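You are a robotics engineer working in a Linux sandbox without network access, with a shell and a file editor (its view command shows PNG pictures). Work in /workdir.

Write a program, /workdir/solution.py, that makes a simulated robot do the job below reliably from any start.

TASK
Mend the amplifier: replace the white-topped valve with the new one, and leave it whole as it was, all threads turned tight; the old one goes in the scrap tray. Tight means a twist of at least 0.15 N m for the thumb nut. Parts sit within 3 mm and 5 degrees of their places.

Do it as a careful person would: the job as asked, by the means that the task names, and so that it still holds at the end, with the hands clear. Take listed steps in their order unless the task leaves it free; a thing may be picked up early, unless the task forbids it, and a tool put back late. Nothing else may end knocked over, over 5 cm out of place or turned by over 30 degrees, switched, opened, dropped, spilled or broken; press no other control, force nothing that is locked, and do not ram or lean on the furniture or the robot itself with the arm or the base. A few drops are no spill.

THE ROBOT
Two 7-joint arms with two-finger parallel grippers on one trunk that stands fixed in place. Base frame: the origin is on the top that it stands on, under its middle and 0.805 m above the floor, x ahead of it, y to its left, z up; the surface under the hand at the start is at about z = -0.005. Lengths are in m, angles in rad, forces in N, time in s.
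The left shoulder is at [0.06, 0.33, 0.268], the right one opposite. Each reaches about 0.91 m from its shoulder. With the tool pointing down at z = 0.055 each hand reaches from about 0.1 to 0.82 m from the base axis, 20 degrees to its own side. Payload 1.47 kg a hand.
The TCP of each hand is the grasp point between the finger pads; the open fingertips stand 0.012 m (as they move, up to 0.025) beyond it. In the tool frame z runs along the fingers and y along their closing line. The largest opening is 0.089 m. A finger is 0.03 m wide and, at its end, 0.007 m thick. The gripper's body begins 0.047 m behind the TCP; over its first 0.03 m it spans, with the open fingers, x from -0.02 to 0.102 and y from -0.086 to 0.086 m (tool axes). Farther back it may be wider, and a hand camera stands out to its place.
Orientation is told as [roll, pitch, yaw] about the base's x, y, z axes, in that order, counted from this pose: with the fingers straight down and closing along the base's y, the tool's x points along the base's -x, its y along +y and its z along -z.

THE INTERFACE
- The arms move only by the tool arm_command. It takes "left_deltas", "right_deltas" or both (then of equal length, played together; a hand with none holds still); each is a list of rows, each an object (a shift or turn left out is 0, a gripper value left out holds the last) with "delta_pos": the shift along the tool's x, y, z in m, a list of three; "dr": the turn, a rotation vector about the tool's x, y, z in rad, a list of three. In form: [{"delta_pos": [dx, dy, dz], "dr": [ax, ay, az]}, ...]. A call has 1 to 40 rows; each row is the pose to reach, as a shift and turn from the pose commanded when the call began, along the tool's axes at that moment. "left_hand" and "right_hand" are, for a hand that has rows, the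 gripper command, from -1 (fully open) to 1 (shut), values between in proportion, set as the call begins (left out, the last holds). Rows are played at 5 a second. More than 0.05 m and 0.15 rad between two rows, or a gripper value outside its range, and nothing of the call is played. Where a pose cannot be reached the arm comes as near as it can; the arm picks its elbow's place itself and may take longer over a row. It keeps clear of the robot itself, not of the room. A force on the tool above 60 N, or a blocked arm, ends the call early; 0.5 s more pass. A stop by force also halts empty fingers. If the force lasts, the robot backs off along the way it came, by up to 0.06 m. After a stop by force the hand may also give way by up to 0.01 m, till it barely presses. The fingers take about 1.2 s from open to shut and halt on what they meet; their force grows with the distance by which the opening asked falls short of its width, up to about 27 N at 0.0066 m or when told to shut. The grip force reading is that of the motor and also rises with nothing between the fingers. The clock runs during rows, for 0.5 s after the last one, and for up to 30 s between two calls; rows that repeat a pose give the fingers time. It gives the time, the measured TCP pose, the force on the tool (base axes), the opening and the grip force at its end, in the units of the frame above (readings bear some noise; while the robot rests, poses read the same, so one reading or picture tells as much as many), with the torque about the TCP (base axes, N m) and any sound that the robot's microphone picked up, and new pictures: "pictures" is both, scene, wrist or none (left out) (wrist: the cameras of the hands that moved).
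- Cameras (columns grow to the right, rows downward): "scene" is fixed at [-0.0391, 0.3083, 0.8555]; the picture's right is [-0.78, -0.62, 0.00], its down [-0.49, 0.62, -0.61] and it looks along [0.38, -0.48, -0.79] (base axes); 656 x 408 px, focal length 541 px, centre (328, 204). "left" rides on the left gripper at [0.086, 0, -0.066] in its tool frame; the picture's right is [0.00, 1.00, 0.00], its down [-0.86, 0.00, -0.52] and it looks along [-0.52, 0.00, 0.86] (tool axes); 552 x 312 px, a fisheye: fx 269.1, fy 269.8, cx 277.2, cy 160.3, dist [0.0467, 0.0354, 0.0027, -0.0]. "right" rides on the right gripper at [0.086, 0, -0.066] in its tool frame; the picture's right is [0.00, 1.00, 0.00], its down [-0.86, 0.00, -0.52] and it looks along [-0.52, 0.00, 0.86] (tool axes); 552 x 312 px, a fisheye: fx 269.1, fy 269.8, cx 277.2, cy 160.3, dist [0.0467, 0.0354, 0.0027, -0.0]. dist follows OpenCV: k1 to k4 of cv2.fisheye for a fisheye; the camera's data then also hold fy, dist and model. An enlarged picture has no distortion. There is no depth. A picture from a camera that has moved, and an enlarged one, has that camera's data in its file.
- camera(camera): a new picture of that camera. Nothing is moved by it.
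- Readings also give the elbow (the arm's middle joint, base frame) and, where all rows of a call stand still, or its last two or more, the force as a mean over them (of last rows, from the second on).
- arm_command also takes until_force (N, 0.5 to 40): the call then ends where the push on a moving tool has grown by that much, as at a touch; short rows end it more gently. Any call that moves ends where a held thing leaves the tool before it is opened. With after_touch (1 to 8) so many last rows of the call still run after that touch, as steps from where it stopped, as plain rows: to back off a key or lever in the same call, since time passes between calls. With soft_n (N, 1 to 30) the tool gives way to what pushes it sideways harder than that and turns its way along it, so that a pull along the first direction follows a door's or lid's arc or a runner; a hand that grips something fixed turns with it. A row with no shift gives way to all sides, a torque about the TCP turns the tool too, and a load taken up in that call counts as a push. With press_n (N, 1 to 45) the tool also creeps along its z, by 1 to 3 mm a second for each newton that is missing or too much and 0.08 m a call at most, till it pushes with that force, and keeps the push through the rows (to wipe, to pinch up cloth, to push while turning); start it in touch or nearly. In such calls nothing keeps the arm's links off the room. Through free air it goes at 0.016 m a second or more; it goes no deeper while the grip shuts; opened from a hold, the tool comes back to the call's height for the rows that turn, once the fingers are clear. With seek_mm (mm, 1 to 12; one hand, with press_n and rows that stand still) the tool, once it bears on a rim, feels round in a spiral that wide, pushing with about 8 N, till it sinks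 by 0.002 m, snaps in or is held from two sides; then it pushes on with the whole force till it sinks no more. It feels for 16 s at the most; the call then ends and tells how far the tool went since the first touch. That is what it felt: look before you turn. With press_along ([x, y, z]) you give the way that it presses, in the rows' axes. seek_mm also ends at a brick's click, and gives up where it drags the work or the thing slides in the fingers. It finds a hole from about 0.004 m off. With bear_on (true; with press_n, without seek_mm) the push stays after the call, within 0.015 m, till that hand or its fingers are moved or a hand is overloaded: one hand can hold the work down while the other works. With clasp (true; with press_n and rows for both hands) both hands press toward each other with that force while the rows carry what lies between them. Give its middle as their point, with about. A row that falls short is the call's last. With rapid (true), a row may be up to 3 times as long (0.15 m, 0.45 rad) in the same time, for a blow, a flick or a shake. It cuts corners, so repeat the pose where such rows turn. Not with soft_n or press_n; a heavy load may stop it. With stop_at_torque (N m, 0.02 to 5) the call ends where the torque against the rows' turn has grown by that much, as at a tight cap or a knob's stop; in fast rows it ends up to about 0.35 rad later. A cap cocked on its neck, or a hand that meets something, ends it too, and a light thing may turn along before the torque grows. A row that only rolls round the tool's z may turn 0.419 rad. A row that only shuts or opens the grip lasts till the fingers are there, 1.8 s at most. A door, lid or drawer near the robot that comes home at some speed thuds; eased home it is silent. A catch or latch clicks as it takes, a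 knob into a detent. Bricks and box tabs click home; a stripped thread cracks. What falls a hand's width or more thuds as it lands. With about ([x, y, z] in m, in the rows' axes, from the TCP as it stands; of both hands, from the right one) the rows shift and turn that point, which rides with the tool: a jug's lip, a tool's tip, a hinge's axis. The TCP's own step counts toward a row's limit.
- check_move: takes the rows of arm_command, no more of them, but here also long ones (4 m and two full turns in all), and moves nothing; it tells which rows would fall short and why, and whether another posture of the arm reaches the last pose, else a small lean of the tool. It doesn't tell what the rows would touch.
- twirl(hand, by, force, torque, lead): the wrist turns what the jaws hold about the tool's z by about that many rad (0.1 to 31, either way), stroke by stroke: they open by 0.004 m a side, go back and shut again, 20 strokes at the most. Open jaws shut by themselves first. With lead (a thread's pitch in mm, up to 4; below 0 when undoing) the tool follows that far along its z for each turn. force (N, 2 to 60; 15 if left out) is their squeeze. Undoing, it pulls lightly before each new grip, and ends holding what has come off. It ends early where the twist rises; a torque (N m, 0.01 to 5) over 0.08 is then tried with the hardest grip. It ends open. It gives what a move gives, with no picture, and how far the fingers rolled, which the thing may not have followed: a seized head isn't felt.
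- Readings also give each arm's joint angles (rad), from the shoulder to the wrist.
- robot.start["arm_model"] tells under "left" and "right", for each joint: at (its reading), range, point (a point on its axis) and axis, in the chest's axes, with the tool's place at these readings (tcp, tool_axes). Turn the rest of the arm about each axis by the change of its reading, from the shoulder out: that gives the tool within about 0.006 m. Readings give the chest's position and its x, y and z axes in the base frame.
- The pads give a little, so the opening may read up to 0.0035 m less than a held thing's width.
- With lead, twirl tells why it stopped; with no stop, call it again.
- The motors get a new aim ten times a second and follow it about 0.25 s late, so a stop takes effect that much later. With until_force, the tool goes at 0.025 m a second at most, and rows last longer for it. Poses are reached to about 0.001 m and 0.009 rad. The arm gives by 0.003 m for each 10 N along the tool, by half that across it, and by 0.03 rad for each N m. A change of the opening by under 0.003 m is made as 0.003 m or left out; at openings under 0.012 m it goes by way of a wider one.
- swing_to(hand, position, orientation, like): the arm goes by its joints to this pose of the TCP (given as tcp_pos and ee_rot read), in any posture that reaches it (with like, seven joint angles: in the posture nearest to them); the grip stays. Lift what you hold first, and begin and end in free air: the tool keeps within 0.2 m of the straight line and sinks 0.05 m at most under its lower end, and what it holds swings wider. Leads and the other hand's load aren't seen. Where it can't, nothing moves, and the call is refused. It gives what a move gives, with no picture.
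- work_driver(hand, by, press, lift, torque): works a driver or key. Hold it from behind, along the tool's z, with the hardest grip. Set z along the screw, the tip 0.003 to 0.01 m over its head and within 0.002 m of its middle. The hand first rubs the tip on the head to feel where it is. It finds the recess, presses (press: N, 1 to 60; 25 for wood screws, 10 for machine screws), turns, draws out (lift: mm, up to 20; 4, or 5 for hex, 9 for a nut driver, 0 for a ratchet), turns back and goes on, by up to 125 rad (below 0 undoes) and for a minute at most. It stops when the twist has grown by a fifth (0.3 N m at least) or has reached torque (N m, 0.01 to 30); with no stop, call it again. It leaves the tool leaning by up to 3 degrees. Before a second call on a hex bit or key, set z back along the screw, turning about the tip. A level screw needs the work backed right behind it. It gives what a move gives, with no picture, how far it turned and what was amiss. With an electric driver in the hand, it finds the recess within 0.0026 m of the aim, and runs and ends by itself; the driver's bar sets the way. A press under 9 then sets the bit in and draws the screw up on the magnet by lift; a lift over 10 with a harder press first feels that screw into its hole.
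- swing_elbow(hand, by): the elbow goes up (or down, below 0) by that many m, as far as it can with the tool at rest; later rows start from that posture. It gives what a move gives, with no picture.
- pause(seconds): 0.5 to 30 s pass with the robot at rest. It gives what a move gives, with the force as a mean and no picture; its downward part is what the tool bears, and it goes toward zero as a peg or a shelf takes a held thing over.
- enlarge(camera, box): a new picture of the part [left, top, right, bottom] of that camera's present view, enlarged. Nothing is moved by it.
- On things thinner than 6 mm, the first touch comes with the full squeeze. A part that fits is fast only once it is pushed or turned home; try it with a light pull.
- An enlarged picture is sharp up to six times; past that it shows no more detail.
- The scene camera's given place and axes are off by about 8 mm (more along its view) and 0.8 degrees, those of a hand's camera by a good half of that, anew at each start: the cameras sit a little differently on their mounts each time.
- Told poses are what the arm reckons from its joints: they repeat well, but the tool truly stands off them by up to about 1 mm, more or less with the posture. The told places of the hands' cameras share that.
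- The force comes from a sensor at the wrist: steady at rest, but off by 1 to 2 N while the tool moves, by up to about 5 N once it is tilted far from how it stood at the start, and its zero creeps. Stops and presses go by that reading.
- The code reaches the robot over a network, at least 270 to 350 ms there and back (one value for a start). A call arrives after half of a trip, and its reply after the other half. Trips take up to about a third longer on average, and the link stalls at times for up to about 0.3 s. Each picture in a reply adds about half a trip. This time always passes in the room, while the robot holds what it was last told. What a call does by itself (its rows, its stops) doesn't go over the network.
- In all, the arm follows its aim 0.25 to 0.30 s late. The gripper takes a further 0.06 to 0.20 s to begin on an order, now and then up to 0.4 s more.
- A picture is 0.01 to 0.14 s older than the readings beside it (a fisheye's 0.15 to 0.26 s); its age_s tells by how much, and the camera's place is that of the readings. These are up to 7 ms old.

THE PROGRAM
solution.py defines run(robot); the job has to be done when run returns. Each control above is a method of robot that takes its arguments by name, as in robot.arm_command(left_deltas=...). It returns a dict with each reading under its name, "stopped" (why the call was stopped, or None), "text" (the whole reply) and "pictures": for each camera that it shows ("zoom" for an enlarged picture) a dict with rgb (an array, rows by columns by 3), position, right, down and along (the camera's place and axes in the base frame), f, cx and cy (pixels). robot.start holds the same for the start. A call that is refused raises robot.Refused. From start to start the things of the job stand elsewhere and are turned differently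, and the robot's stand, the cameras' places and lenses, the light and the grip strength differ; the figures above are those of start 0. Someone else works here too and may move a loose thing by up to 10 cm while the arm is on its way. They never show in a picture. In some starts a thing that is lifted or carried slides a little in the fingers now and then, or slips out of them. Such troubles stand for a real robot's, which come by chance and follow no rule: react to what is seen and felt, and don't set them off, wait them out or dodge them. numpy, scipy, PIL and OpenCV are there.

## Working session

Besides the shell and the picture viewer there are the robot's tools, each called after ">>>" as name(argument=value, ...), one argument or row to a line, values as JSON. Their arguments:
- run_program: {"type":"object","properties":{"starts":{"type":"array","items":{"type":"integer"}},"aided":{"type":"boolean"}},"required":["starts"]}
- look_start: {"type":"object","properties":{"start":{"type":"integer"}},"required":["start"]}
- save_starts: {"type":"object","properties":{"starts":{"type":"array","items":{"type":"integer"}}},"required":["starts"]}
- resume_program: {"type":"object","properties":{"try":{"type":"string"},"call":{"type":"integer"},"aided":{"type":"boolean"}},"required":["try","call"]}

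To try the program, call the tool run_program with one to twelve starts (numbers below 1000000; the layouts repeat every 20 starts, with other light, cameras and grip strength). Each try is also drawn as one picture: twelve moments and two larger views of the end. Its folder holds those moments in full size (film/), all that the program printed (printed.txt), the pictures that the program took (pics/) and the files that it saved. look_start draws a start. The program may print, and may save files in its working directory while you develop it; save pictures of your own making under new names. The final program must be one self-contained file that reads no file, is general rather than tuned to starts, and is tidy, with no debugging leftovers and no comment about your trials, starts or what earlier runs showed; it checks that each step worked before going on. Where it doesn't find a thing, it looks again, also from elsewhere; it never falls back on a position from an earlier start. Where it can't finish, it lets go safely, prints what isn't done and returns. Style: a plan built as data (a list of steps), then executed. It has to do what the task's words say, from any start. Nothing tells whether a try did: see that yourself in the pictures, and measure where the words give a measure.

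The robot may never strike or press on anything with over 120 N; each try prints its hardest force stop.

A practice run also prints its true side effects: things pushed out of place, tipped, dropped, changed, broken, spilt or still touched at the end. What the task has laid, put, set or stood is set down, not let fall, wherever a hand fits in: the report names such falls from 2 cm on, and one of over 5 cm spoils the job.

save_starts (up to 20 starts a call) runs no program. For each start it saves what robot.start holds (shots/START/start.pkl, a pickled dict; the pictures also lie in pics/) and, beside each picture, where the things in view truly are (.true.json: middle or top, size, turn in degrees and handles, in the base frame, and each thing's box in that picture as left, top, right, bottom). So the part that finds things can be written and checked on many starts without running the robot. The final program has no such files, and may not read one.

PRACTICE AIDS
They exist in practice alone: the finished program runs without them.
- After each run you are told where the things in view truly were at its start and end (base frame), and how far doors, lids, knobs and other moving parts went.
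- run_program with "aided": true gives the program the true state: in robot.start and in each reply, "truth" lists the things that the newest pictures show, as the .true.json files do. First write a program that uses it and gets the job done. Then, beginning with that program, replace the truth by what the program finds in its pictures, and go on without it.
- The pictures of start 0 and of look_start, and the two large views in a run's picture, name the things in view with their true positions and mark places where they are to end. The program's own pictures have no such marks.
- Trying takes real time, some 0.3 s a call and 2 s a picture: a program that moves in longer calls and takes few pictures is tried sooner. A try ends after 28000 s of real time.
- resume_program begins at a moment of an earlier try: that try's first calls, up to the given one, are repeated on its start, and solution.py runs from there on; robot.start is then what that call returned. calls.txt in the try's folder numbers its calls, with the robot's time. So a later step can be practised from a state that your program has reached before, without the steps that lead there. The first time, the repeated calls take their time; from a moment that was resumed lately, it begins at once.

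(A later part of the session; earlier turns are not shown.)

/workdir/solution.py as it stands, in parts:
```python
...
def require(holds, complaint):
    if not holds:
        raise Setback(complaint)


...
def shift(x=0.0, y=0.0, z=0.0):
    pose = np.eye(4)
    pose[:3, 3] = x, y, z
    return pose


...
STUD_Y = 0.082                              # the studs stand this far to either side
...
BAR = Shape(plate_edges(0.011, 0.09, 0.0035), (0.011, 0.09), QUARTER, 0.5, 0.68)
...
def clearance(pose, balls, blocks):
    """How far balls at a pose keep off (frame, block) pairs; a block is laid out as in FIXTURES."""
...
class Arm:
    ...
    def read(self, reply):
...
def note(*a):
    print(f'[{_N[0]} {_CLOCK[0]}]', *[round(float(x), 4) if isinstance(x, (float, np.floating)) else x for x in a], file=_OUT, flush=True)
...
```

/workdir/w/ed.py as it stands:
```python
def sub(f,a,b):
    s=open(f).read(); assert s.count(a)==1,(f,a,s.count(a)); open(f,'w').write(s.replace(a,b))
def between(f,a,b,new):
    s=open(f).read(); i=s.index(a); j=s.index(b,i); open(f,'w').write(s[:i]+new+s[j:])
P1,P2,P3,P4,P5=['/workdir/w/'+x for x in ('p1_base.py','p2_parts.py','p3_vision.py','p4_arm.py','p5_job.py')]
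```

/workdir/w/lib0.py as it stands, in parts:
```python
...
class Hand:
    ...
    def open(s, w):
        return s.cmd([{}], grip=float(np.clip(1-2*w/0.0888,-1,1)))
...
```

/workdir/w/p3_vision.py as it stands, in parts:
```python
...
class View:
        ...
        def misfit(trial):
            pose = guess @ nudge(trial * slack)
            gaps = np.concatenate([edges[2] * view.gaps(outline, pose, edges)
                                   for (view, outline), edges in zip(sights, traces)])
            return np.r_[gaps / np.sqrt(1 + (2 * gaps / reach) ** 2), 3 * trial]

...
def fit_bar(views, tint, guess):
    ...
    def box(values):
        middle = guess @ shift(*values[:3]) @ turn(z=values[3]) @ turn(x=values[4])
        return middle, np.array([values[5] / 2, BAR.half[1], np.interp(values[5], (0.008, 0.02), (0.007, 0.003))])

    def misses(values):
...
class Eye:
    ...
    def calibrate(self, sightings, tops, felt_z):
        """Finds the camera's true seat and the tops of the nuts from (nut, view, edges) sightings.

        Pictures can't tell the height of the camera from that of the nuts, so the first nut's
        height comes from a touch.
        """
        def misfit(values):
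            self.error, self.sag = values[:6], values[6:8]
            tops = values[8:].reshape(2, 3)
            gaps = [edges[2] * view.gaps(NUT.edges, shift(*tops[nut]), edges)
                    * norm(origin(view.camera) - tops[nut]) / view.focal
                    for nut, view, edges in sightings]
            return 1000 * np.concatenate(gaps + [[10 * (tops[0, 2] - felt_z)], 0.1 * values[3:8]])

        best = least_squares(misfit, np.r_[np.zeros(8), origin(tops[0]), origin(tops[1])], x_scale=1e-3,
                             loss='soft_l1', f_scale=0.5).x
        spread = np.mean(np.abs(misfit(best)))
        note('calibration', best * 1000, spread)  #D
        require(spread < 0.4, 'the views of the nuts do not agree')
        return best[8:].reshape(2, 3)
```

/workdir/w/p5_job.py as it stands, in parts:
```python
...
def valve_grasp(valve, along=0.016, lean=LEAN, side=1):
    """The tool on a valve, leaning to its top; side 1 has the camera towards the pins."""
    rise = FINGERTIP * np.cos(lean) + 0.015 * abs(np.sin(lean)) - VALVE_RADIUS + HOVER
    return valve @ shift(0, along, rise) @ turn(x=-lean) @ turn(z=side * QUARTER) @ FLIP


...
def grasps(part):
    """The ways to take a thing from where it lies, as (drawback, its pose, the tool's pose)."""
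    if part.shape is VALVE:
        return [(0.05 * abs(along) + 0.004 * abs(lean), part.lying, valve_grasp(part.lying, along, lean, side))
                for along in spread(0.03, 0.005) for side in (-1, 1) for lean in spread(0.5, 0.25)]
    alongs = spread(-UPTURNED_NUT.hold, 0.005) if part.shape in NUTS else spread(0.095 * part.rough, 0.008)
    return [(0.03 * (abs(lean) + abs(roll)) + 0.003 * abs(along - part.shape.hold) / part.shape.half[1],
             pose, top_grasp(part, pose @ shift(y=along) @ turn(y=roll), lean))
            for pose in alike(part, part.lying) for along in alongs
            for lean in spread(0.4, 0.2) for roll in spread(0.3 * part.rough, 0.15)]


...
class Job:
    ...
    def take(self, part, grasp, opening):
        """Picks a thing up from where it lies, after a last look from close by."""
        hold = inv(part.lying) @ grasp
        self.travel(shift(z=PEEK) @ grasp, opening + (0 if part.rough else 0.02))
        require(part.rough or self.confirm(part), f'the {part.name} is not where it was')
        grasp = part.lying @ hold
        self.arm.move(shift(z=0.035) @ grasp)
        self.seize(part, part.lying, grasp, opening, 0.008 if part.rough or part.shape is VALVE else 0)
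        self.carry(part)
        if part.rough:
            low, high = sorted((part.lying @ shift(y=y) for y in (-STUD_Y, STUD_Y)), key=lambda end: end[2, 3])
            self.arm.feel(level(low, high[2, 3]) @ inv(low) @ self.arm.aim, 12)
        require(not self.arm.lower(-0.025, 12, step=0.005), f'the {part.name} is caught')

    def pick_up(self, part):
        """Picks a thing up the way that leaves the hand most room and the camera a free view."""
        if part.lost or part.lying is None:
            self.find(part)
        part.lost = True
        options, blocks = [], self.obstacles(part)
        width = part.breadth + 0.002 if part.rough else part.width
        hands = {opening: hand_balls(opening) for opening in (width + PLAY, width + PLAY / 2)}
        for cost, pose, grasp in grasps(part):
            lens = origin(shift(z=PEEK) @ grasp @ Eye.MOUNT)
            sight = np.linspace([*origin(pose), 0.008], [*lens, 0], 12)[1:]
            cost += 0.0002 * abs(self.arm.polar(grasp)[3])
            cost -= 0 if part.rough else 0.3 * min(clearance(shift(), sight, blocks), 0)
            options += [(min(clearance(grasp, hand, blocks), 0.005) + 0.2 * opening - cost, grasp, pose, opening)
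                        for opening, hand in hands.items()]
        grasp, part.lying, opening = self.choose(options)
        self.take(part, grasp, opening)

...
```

```bash
cd /workdir && d=runs/036_start260; grep -n "FLIPTEST" $d/notes.txt; n=$(grep -n "^\[489 " $d/notes.txt | head -1 | cut -d: -f1); sed -n "$((n-62)),$((n+1))p" $d/notes.txt | cut -c1-190; echo ......; n=$(grep -n "does not go on" $d/notes.txt | head -1 | cut -d: -f1); sed -n "$((n)),$((n+75))p" $d/notes.txt | grep -E "see|held|offer|SETBACK|chose|amp" | cut -c1-170
```

```text
[431 923.9]    . l [0.3035 0.6314 0.0844] e [-3.5  0.4  1.5] [ 4. -2.  3.] w 0.068 F [-0.3  0.1  0.5] T [-0.03 -0.04  0.02] q [ 0.1 -0.  -1.   2.5 -0.   0.6 -0.9]  
[432 926.1]    . l [0.3036 0.6314 0.0844] e [-3.4  0.4  1.5] [1. 2. 4.] w 0.054 F [ 0.  -0.1  0. ] T [ 0.03 -0.09  0.01] q [ 0.1 -0.  -1.   2.5 -0.   0.6 -0.9]  
[433 927.9]    . l [0.3035 0.6311 0.1099] e [-3.5  0.1  2. ] [1. 2. 4.] w 0.054 F [-0.2  0.  -1. ] T [ 0.01 -0.03  0.01] q [ 0.  -0.1 -0.9  2.5 -0.2  0.7 -0.8] {'until_force': 12} 
[434 932.1]    . l [0.3096 0.5419 0.2625] e [-3.   0.2  0.9] [3. 7. 6.] w 0.054 F [-0.1  0.3 -1.1] T [-0.03 -0.02  0.03] q [ 0.2 -0.7 -0.7  2.4 -0.5  1.4 -1.5]  
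[435 936.3]    . l [0.3082 0.0614 0.2612] e [-0.4 -0.3 -0.4] [7. 7. 2.] w 0.054 F [ 0.   0.2 -0.7] T [-0.03 -0.01  0.01] q [ 0.7 -0.4  0.1  2.3  0.   1.2 -0.8]  
[436 937.9]    . l [0.3082 0.0617 0.2612] e [-0.4  0.  -0.4] [7. 7. 2.] w 0.054 F [-0.2  0.1 -0.8] T [-0.02 -0.04  0.01] q [ 0.7 -0.4  0.1  2.3  0.   1.2 -0.8]  
[437 937.9] see (0.027, 0.097) 0.8682 [ 0.29  0.33 -1.69] [ 0. -1. -0.] [0.3085 0.062  0.2625]
[439 937.9] held cage [ 0.02  0.48 -1.54] [1. 1. 1.]
[440 946.4]    . l [0.3085 0.0617 0.2626] e [-0.1  0.5 -0.5] [1. 1. 2.] w 0.054 F [ 0.  -0.2 -0.9] T [0.03 0.   0.01] q [ 0.7 -0.4  0.1  2.3  0.   1.2 -0.8]  
[441 951.6]    . l [0.3086 0.0617 0.1524] e [ 0.   0.5 -0.7] [1. 1. 2.] w 0.054 F [ 0.1  0.  -0.7] T [0.01 0.01 0.02] q [ 0.7 -0.2  0.1  2.5  0.   0.9 -0.8] {'until_force': 4} 
[442 952.9]    . l [0.3086 0.0618 0.1522] e [0.  0.6 0.1] [1. 1. 2.] w 0.054 F [ 0.1  0.1 -0.9] T [-0.01  0.    0.02] q [ 0.7 -0.2  0.1  2.5  0.   0.9 -0.8]  
[443 954.2]    . l [0.3086 0.0618 0.1522] e [0.  1.  0.1] [2. 1. 3.] w 0.054 F [ 0.1  0.  -0.9] T [0.   0.01 0.02] q [ 0.7 -0.2  0.1  2.5  0.   0.9 -0.8]  
[444 955.5]    . l [0.3076 0.0612 0.1518] e [-1.   0.7 -0.3] [3. 1. 4.] w 0.054 F [ 0.   0.1 -0.9] T [-0.01  0.    0.01] q [ 0.7 -0.2  0.1  2.5  0.   0.9 -0.8]  
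[445 956.8]    . l [0.3094 0.061  0.1522] e [0.2 0.5 0.1] [4. 2. 8.] w 0.054 F [ 0.3  0.  -0.7] T [0.   0.03 0.01] q [ 0.7 -0.2  0.1  2.5  0.   0.9 -0.8]  
[446 958.1]    . l [0.3078 0.0612 0.1517] e [-0.9  0.6 -0.4] [4. 2. 8.] w 0.054 F [ 0.2  0.2 -0.8] T [-0.02  0.02  0.02] q [ 0.7 -0.2  0.1  2.5  0.   0.9 -0.8]  
[447 959.4]    . l [0.3093 0.0611 0.1524] e [0.1 0.5 0.3] [ 5.  2. 10.] w 0.054 F [-0.1  0.  -0.9] T [ 0.   -0.01  0.02] q [ 0.7 -0.2  0.1  2.5  0.   0.9 -0.8]  
[448 960.6]    . l [0.3078 0.061  0.1518] e [-1.   0.3 -0.3] [6. 3. 2.] w 0.054 F [ 0.1  0.  -0.7] T [0.   0.   0.02] q [ 0.7 -0.2  0.1  2.5  0.   0.9 -0.8]  
[449 961.9]    . l [0.3094 0.0609 0.1524] e [0.1 0.1 0.3] [7. 3. 9.] w 0.054 F [ 0.   0.3 -0.8] T [-0.05 -0.02  0.01] q [ 0.7 -0.2  0.1  2.5  0.   0.9 -0.8]  
[450 964.8]    . l [0.309  0.0614 0.1416] e [-0.3  0.6 -0.5] [7. 3. 7.] w 0.054 F [ 0.1  0.  -0.9] T [-0.01  0.01  0.02] q [ 0.7 -0.2  0.1  2.5  0.   0.8 -0.8] {'until_force': 3} 
[450 964.8] offer [0. 0. 0.] sunk 7.5397
[451 966.8]    . l [0.3091 0.0612 0.1365] e [-0.2  0.4 15.4] [9. 5. 7.] w 0.054 F [-0.4  0.2  1.4] T [0.13 0.06 0.04] q [ 0.7 -0.2  0.1  2.5  0.   0.8 -0.8] {'until_force': 3} ["stopped in r
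[452 968.3]    . l [0.3091 0.0612 0.1364] e [ 0.   0.  -0.1] [-0. -0.  0.] w 0.0684 F [0.1 0.1 0.5] T [-0.01  0.02  0.02] q [ 0.7 -0.2  0.1  2.5  0.   0.8 -0.8]  
[453 969.7]    . l [0.3087 0.0613 0.1768] e [-0.4  0.1  0.3] [-5. -6.  0.] w 0.0684 F [0.  0.3 0. ] T [-0.04 -0.01  0.  ] q [ 0.7 -0.3  0.1  2.5  0.   0.9 -0.8]  
[454 971.8]    . l [0.3078 0.0618 0.2034] e [-0.8  0.1 -0.2] [-3. -2.  1.] w 0.0888 F [0.1 0.1 0.2] T [-0.02  0.    0.01] q [ 0.7 -0.3  0.1  2.4  0.1  1.  -0.8]  
[455 971.8] see (0.005, 0.005) 0.6981 [-0.21  0.59 -0.  ] [ 0. -0.  0.] [0.3091 0.1443 0.1486]
[456 971.8] see (0.005, 0.005) 1.0 [-0.2  -0.37  0.  ] [-0. -0.  0.] [ 0.3077 -0.0207  0.1486]
[456 971.8] amp [0.3084 0.0618 0.1486] -0.0082 0.0036 span 0.165
[457 974.5]    . l [0.3078 0.0618 0.2033] e [-0.6  0.5 -0.3] [-3. -2.  1.] w 0.0888 F [0.  0.3 0.1] T [-0.04 -0.01  0.01] q [ 0.7 -0.3  0.1  2.4  0.1  1.  -0.8]  
[458 974.5] see (0.027, 0.097) 0.864 [ 0.86 -0.09  0.16] [ 0. -0. -1.] [0.3093 0.0612 0.1378]
[458 974.5] ===== set the right nut on
[459 977.2]    . l [0.3078 0.0618 0.2033] e [-0.6  0.5 -0.3] [-3. -2.  1.] w 0.0888 F [0.1 0.2 0.2] T [-0.03 -0.01  0.01] q [ 0.7 -0.3  0.1  2.4  0.1  1.  -0.8]  
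[460 977.2] see (0.005, 0.005) 0.7075 [-0.01  0.92 -0.  ] [-0. -0. -0.] [0.3091 0.1442 0.1486]
[461 977.2] see (0.005, 0.005) 1.0 [-0.01 -0.    0.  ] [-0. -0. -0.] [ 0.3077 -0.0207  0.1486]
[461 977.2] amp [0.3084 0.0618 0.1486] -0.0082 0.0036 span 0.1649
[462 977.2] check every row is in reach
[462 977.2] chose 0.0124 [ 0.3451 -0.1454  0.034  -1.1194  0.      0.    ]
[463 983.1]    . l [0.4016 0.2805 0.1423] e [ 0.1  0.5 -0.6] [-3.  1.  0.] w 0.058 F [0.  0.2 0.2] T [-0.03 -0.02  0.01] q [ 0.4 -0.3 -0.2  2.6 -0.1  0.8 -1.1]  
[464 986.6]    . l [0.4018 0.2798 0.0783] e [ 0.3 -0.2 -0.7] [-5.  0.  0.] w 0.058 F [0.  0.4 0.5] T [-0.07 -0.01  0.01] q [ 0.4 -0.1 -0.2  2.7 -0.1  0.6 -1.1] {'until_force': 6} 
[466 987.9] see (0.012, 0.012) 1.0 [-0.63  0.22 -1.33] [-0. -0.  0.] [0.4008 0.28   0.0177]
[467 989.8]    . l [0.4002 0.2799 0.0666] e [-0.6 -0.1 -1.1] [-5.  0.  0.] w 0.058 F [0.2 0.3 0.3] T [-0.04  0.02  0.02] q [ 0.4 -0.1 -0.3  2.7 -0.   0.6 -1.1]  
[468 991.2]    . l [0.4003 0.2798 0.0666] e [-0.5 -0.2 -1.1] [-5.  0.  0.] w 0.038 F [0.2 0.1 0.4] T [-0.02  0.02  0.02] q [ 0.4 -0.1 -0.3  2.7 -0.   0.6 -1.1]  
[469 993.8]    . l [0.4014 0.2796 0.0358] e [ 0.6 -0.4 -0.9] [-5.  0.  0.] w 0.038 F [ 0.  -0.1  0.3] T [ 0.   -0.01  0.01] q [ 0.4  0.  -0.2  2.7  0.   0.4 -1.1] {'until_force': 5} 
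[470 995.5]    . l [0.4012 0.2796 0.0315] e [ 0.4 -0.4 -1.2] [-5.  0.  0.] w 0.038 F [0.3 0.1 0.6] T [-0.03  0.03  0.01] q [ 0.4  0.  -0.2  2.7  0.   0.4 -1.1] {'until_force': 3} 
[471 996.8]    . l [0.4013 0.2796 0.0316] e [ 0.5 -0.4 -1.1] [-5.  0.  0.] w 0.038 F [0.1 0.1 0.5] T [-0.02  0.01  0.01] q [ 0.4  0.  -0.2  2.7  0.   0.4 -1.1]  
[472 998.1]    . l [0.4013 0.2796 0.0316] e [ 0.8 -0.7 -1.1] [-9.  1.  0.] w 0.038 F [0.  0.  0.6] T [-0.02  0.    0.01] q [ 0.4  0.  -0.2  2.7  0.   0.4 -1.1]  
[473 999.4]    . l [0.4014 0.2795 0.0316] e [ 1.2 -1.  -1.1] [-6. -7. -1.] w 0.038 F [-0.2  0.1  0.5] T [-0.03 -0.04  0.01] q [ 0.4  0.  -0.2  2.7  0.   0.4 -1.1]  
[474 1000.6]    . l [0.4007 0.2804 0.0315] e [ 0.8 -0.5 -1.2] [-4.  3. -1.] w 0.038 F [0.2 0.3 0.4] T [-0.05  0.01  0.01] q [ 0.4  0.  -0.2  2.7  0.   0.4 -1.1]  
[475 1002.3]    . l [0.4008 0.2804 0.0315] e [ 0.9 -0.5 -1.2] [-4.  3. -1.] w 0.0216 F [0.2 0.3 0.2] T [-0.05  0.03  0.02] q [ 0.4  0.  -0.2  2.7  0.   0.4 -1.1]  
[476 1004.1]    . l [0.4002 0.2801 0.0564] e [ 0.3 -0.8 -1.3] [-4.  3. -1.] w 0.0216 F [-0.1  0.4 -0.4] T [-0.07 -0.04  0.01] q [ 0.4 -0.1 -0.2  2.7 -0.   0.5 -1.1] {'until_force': 12} 
[477 1007.2]    . l [0.3091 0.1436 0.2008] e [ 0.   0.3 -0.8] [-2.  0. -1.] w 0.0216 F [0.3 0.1 0. ] T [-0.02  0.03  0.01] q [ 0.6 -0.5  0.   2.6  0.   1.1 -0.9]  
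[478 1009.8]    . l [ 0.3073 -0.0209  0.2066] e [-0.4 -0.2  0. ] [-2. -2. -3.] w 0.0216 F [ 0.1  0.3 -0.2] T [-0.05  0.    0.02] q [ 0.7 -0.1  0.2  2.2  0.   1.  -0.6]  
[479 1009.8] see (0.005, 0.005) 0.7606 [-0.15  0.49 -0.  ] [-0. -0.  0.] [ 0.3076 -0.0202  0.1486]
[480 1009.8] see (0.012, 0.012) 0.9069 [-0.08  2.08 -0.71] [21. -0. -0.] [ 0.3073 -0.0188  0.1909]
[480 1009.8] held right nut [-0.02  1.58 -0.76] [22. -0. -0.]
[481 1012.5]    . l [ 0.3079 -0.0208  0.181 ] e [0.3 0.6 0.6] [-3.  2. -2.] w 0.0216 F [0.1 0.4 0.2] T [-0.06  0.01  0.01] q [ 0.7 -0.1  0.2  2.3  0.   0.9 -0.7]  
[482 1013.8]    . l [ 0.307  -0.0215  0.1807] e [-0.4  0.3  0.3] [-5.  1. -3.] w 0.0216 F [0.2 0.3 0.3] T [-0.04  0.02  0.01] q [ 0.7 -0.1  0.2  2.3  0.   0.9 -0.7]  
[483 1015.1]    . l [ 0.307  -0.0214  0.1808] e [-0.8  0.4  0.4] [-7.  1. -4.] w 0.0216 F [0.1 0.4 0.4] T [-0.05  0.    0.01] q [ 0.7 -0.1  0.2  2.3  0.   0.9 -0.7]  
[484 1016.4]    . l [ 0.3086 -0.0215  0.1808] e [0.5 0.3 0.4] [-9.  1. -5.] w 0.0216 F [0.2 0.5 0. ] T [-0.07  0.03  0.01] q [ 0.7 -0.1  0.2  2.3  0.   0.9 -0.7]  
[485 1017.6]    . l [ 0.3077 -0.0224  0.1805] e [ 0.2 -0.7  0.1] [-5. -4.  2.] w 0.0216 F [0.  0.2 0. ] T [-0.04 -0.02  0.01] q [ 0.7 -0.1  0.2  2.3  0.   0.9 -0.6]  
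[486 1018.9]    . l [ 0.3077 -0.0206  0.1804] e [0.2 0.6 0. ] [-9. -2. -4.] w 0.0216 F [0.2 0.2 0.1] T [-0.03  0.01  0.02] q [ 0.7 -0.1  0.2  2.3  0.   0.9 -0.7]  
[487 1020.1]    . l [ 0.3069 -0.0217  0.1812] e [-0.5 -0.   0.8] [-10.  -2.  -6.] w 0.0216 F [-0.1  0.3  0.1] T [-0.05 -0.03  0.02] q [ 0.7 -0.1  0.2  2.3  0.   0.9 -0.7]  
[488 1021.4]    . l [ 0.3079 -0.0209  0.1809] e [0.1 0.6 0.5] [-11.  -2.  -7.] w 0.0216 F [0.1 0.5 0.1] T [-0.09  0.01  0.02] q [ 0.7 -0.1  0.2  2.3  0.   0.9 -0.7]  
[489 1023.7]    . l [ 0.3081 -0.0211  0.1765] e [0.3 0.4 5.1] [-4.  5.  2.] w 0.0216 F [-0.1  0.5  0.7] T [-0.02  0.01  0.02] q [ 0.7 -0.1  0.2  2.3  0.   0.9 -0.7] {'until_force': 3} ["stop
[489 1023.7] offer [0. 0. 0.] sunk 0.8925
......
[566 1133.1] SETBACK set the right nut on the right nut does not go on
[570 1137.6] chose 0.006 [ 0.3438 -0.1456  0.0314 -1.4357 -0.0186 -0.0013]
[574 1147.1] see (0.012, 0.012) 0.7236 [0.06 0.21 0.06] [ 6. -0. -0.] [0.4025 0.2804 0.0474]
[574 1147.1] held right nut [0.03 0.03 0.  ] [ 6. -0.  1.]
[580 1159.1] see (0.005, 0.005) 0.7037 [-0.16  1.18 -0.  ] [0. 0. 0.] [0.3089 0.1445 0.1486]
[581 1159.1] see (0.005, 0.005) 0.825 [-0.24  0.09  0.  ] [-0. -0. -0.] [ 0.3075 -0.0206  0.1486]
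[581 1159.1] amp [0.3082 0.0619 0.1486] -0.0086 0.0036 span 0.1651
[582 1159.1] chose 0.0124 [ 0.3438 -0.1443  0.0316 -1.1205  0.      0.    ]
[586 1170.1] see (0.012, 0.012) 1.0 [ 3.06 -2.39  0.68] [-0. -0.  0.] [0.4038 0.2792 0.0173]
[597 1189.3] see (0.005, 0.005) 0.7717 [ 0.16  0.56 -0.  ] [-0. -0.  0.] [ 0.3077 -0.02    0.1486]
[598 1189.3] see (0.012, 0.012) 0.88 [ 0.14  1.26 -0.25] [ 6.  3. -0.] [ 0.3068 -0.0193  0.1926]
[598 1189.3] held right nut [ 0.09  0.83 -0.16] [6. 3. 1.]
[601 1196.3] offer [0. 0. 0.] sunk 4.4663
[605 1200.6] see (0.012, 0.012) 0.99 [0.19 0.14 0.36] [-0. -0.  0.] [ 0.3077 -0.0205  0.157 ]
[607 1204.1] see (0.005, 0.005) 0.717 [ 0.12  1.35 -0.  ] [ 0.  0. -0.] [0.309  0.1447 0.1486]
[608 1204.1] see (0.012, 0.012) 1.0 [0.21 0.24 6.99] [-0. -0. -0.] [ 0.3077 -0.0204  0.1576]
[608 1204.1] amp [0.3084 0.0622 0.1531] -0.0081 0.0036 span 0.1651
[610 1212.3] see (0.012, 0.012) 0.9752 [-0.1   0.76  2.63] [ 0. -0. -0.] [ 0.3076 -0.0196  0.1572]
```

```bash
cd /workdir && mkdir -p w/bak4 && cp w/p[1-5]_*.py w/bak4/ && cd w && python3 - <<'E'
from ed import *
s=open('p3_vision.py').read()
s=s.replace("""        spread = np.mean(np.abs(misfit(best)))
        note('calibration', best * 1000, spread)  #D
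        require(spread < 0.4,""","""        scatter = np.mean(np.abs(misfit(best)))
        note('calibration', best * 1000, scatter)  #D
        require(scatter < 0.4,""")
open('p3_vision.py','w').write(s)
E
cd .. && python3 w/build.py final=1 && cat > w/lint.py <<'E'
import ast,collections
src=open('/workdir/solution.py').read(); t=ast.parse(src)
loads=collections.Counter(n.id for n in ast.walk(t) if isinstance(n,ast.Name) and isinstance(n.ctx,ast.Load))
attrs=collections.Counter(n.attr for n in ast.walk(t) if isinstance(n,ast.Attribute) and isinstance(n.ctx,ast.Load))
for n in ast.walk(t):
    if isinstance(n,(ast.FunctionDef,ast.ClassDef)) and not loads[n.name] and not attrs[n.name] and not n.name.startswith('__'): print('unused def',n.name)
    if isinstance(n,ast.Name) and isinstance(n.ctx,ast.Store) and not loads[n.id] and not attrs[n.id] and n.id!='_': print('unused name',n.id,n.lineno)
    if isinstance(n,ast.Attribute) and isinstance(n.ctx,ast.Store) and not attrs[n.attr]: print('unused attr',n.attr,n.lineno)
    if isinstance(n,ast.alias) and not loads[(n.asname or n.name)]: print('unused import',n.name)
    if isinstance(n,ast.FunctionDef):
        used={m.id for m in ast.walk(n) if isinstance(m,ast.Name) and isinstance(m.ctx,ast.Load)}
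        for a in n.args.args:
            if a.arg not in used and a.arg!='self': print('unused arg',n.name,a.arg)
        for m in ast.walk(n):
            if isinstance(m,ast.Name) and isinstance(m.ctx,ast.Store) and m.id not in used and m.id!='_': print('unused local',n.name,m.id)
import builtins
stored={n.id for n in ast.walk(t) if isinstance(n,ast.Name) and isinstance(n.ctx,ast.Store)}|{n.name for n in ast.walk(t) if isinstance(n,(ast.FunctionDef,ast.ClassDef,ast.ExceptHandler))}|{n.arg for n in ast.walk(t) if isinstance(n,ast.arg)}|{(n.asname or n.name) for n in ast.walk(t) if isinstance(n,ast.alias)}
print('undefined',[k for k in loads if k not in stored and not hasattr(builtins,k)])
print('longest',max(map(len,src.splitlines())),'over110',sum(len(l)>110 for l in src.splitlines()))
E
python3 w/lint.py; grep -n "#D\|note(\|overlay\|track(" solution.py | head; awk 'length>110{print FILENAME": "FNR": "length}' solution.py
```

```text
1468 lines
unused def run
undefined []
longest 114 over110 4
solution.py: 435: 114
solution.py: 742: 111
solution.py: 1026: 111
solution.py: 1043: 113
```

```bash
cd /workdir/w && python3 - <<'E'
def rep(f,a,b):
    s=open(f).read(); assert s.count(a)==1,(f,a); open(f,'w').write(s.replace(a,b))
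rep('p3_vision.py',"""        return middle, np.array([values[5] / 2, BAR.half[1], np.interp(values[5], (0.008, 0.02), (0.007, 0.003))])
""","""        half_height = np.interp(values[5], (0.008, 0.02), (0.007, 0.003))
        return middle, np.array([values[5] / 2, BAR.half[1], half_height])
""")
rep('p5_job.py',"""        return [(0.05 * abs(along) + 0.004 * abs(lean), part.lying, valve_grasp(part.lying, along, lean, side))
""","""        return [(0.05 * abs(along) + 0.004 * abs(lean),
                 part.lying, valve_grasp(part.lying, along, lean, side))
""")
rep('p5_job.py',"""            low, high = sorted((part.lying @ shift(y=y) for y in (-STUD_Y, STUD_Y)), key=lambda end: end[2, 3])
""","""            ends = [part.lying @ shift(y=y) for y in (-STUD_Y, STUD_Y)]
            low, high = sorted(ends, key=lambda end: end[2, 3])
""")
rep('p5_job.py',"""            options += [(min(clearance(grasp, hand, blocks), 0.005) + 0.2 * opening - cost, grasp, pose, opening)
                        for opening, hand in hands.items()]
""","""            for opening, hand in hands.items():
                room = min(clearance(grasp, hand, blocks), 0.005)
                options.append((room + 0.2 * opening - cost, grasp, pose, opening))
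""")
E
cd .. && python3 w/build.py final=1 && python3 w/lint.py && cp solution.py w/final_a.py
```

```text
1472 lines
unused def run
undefined []
longest 110 over110 0
```

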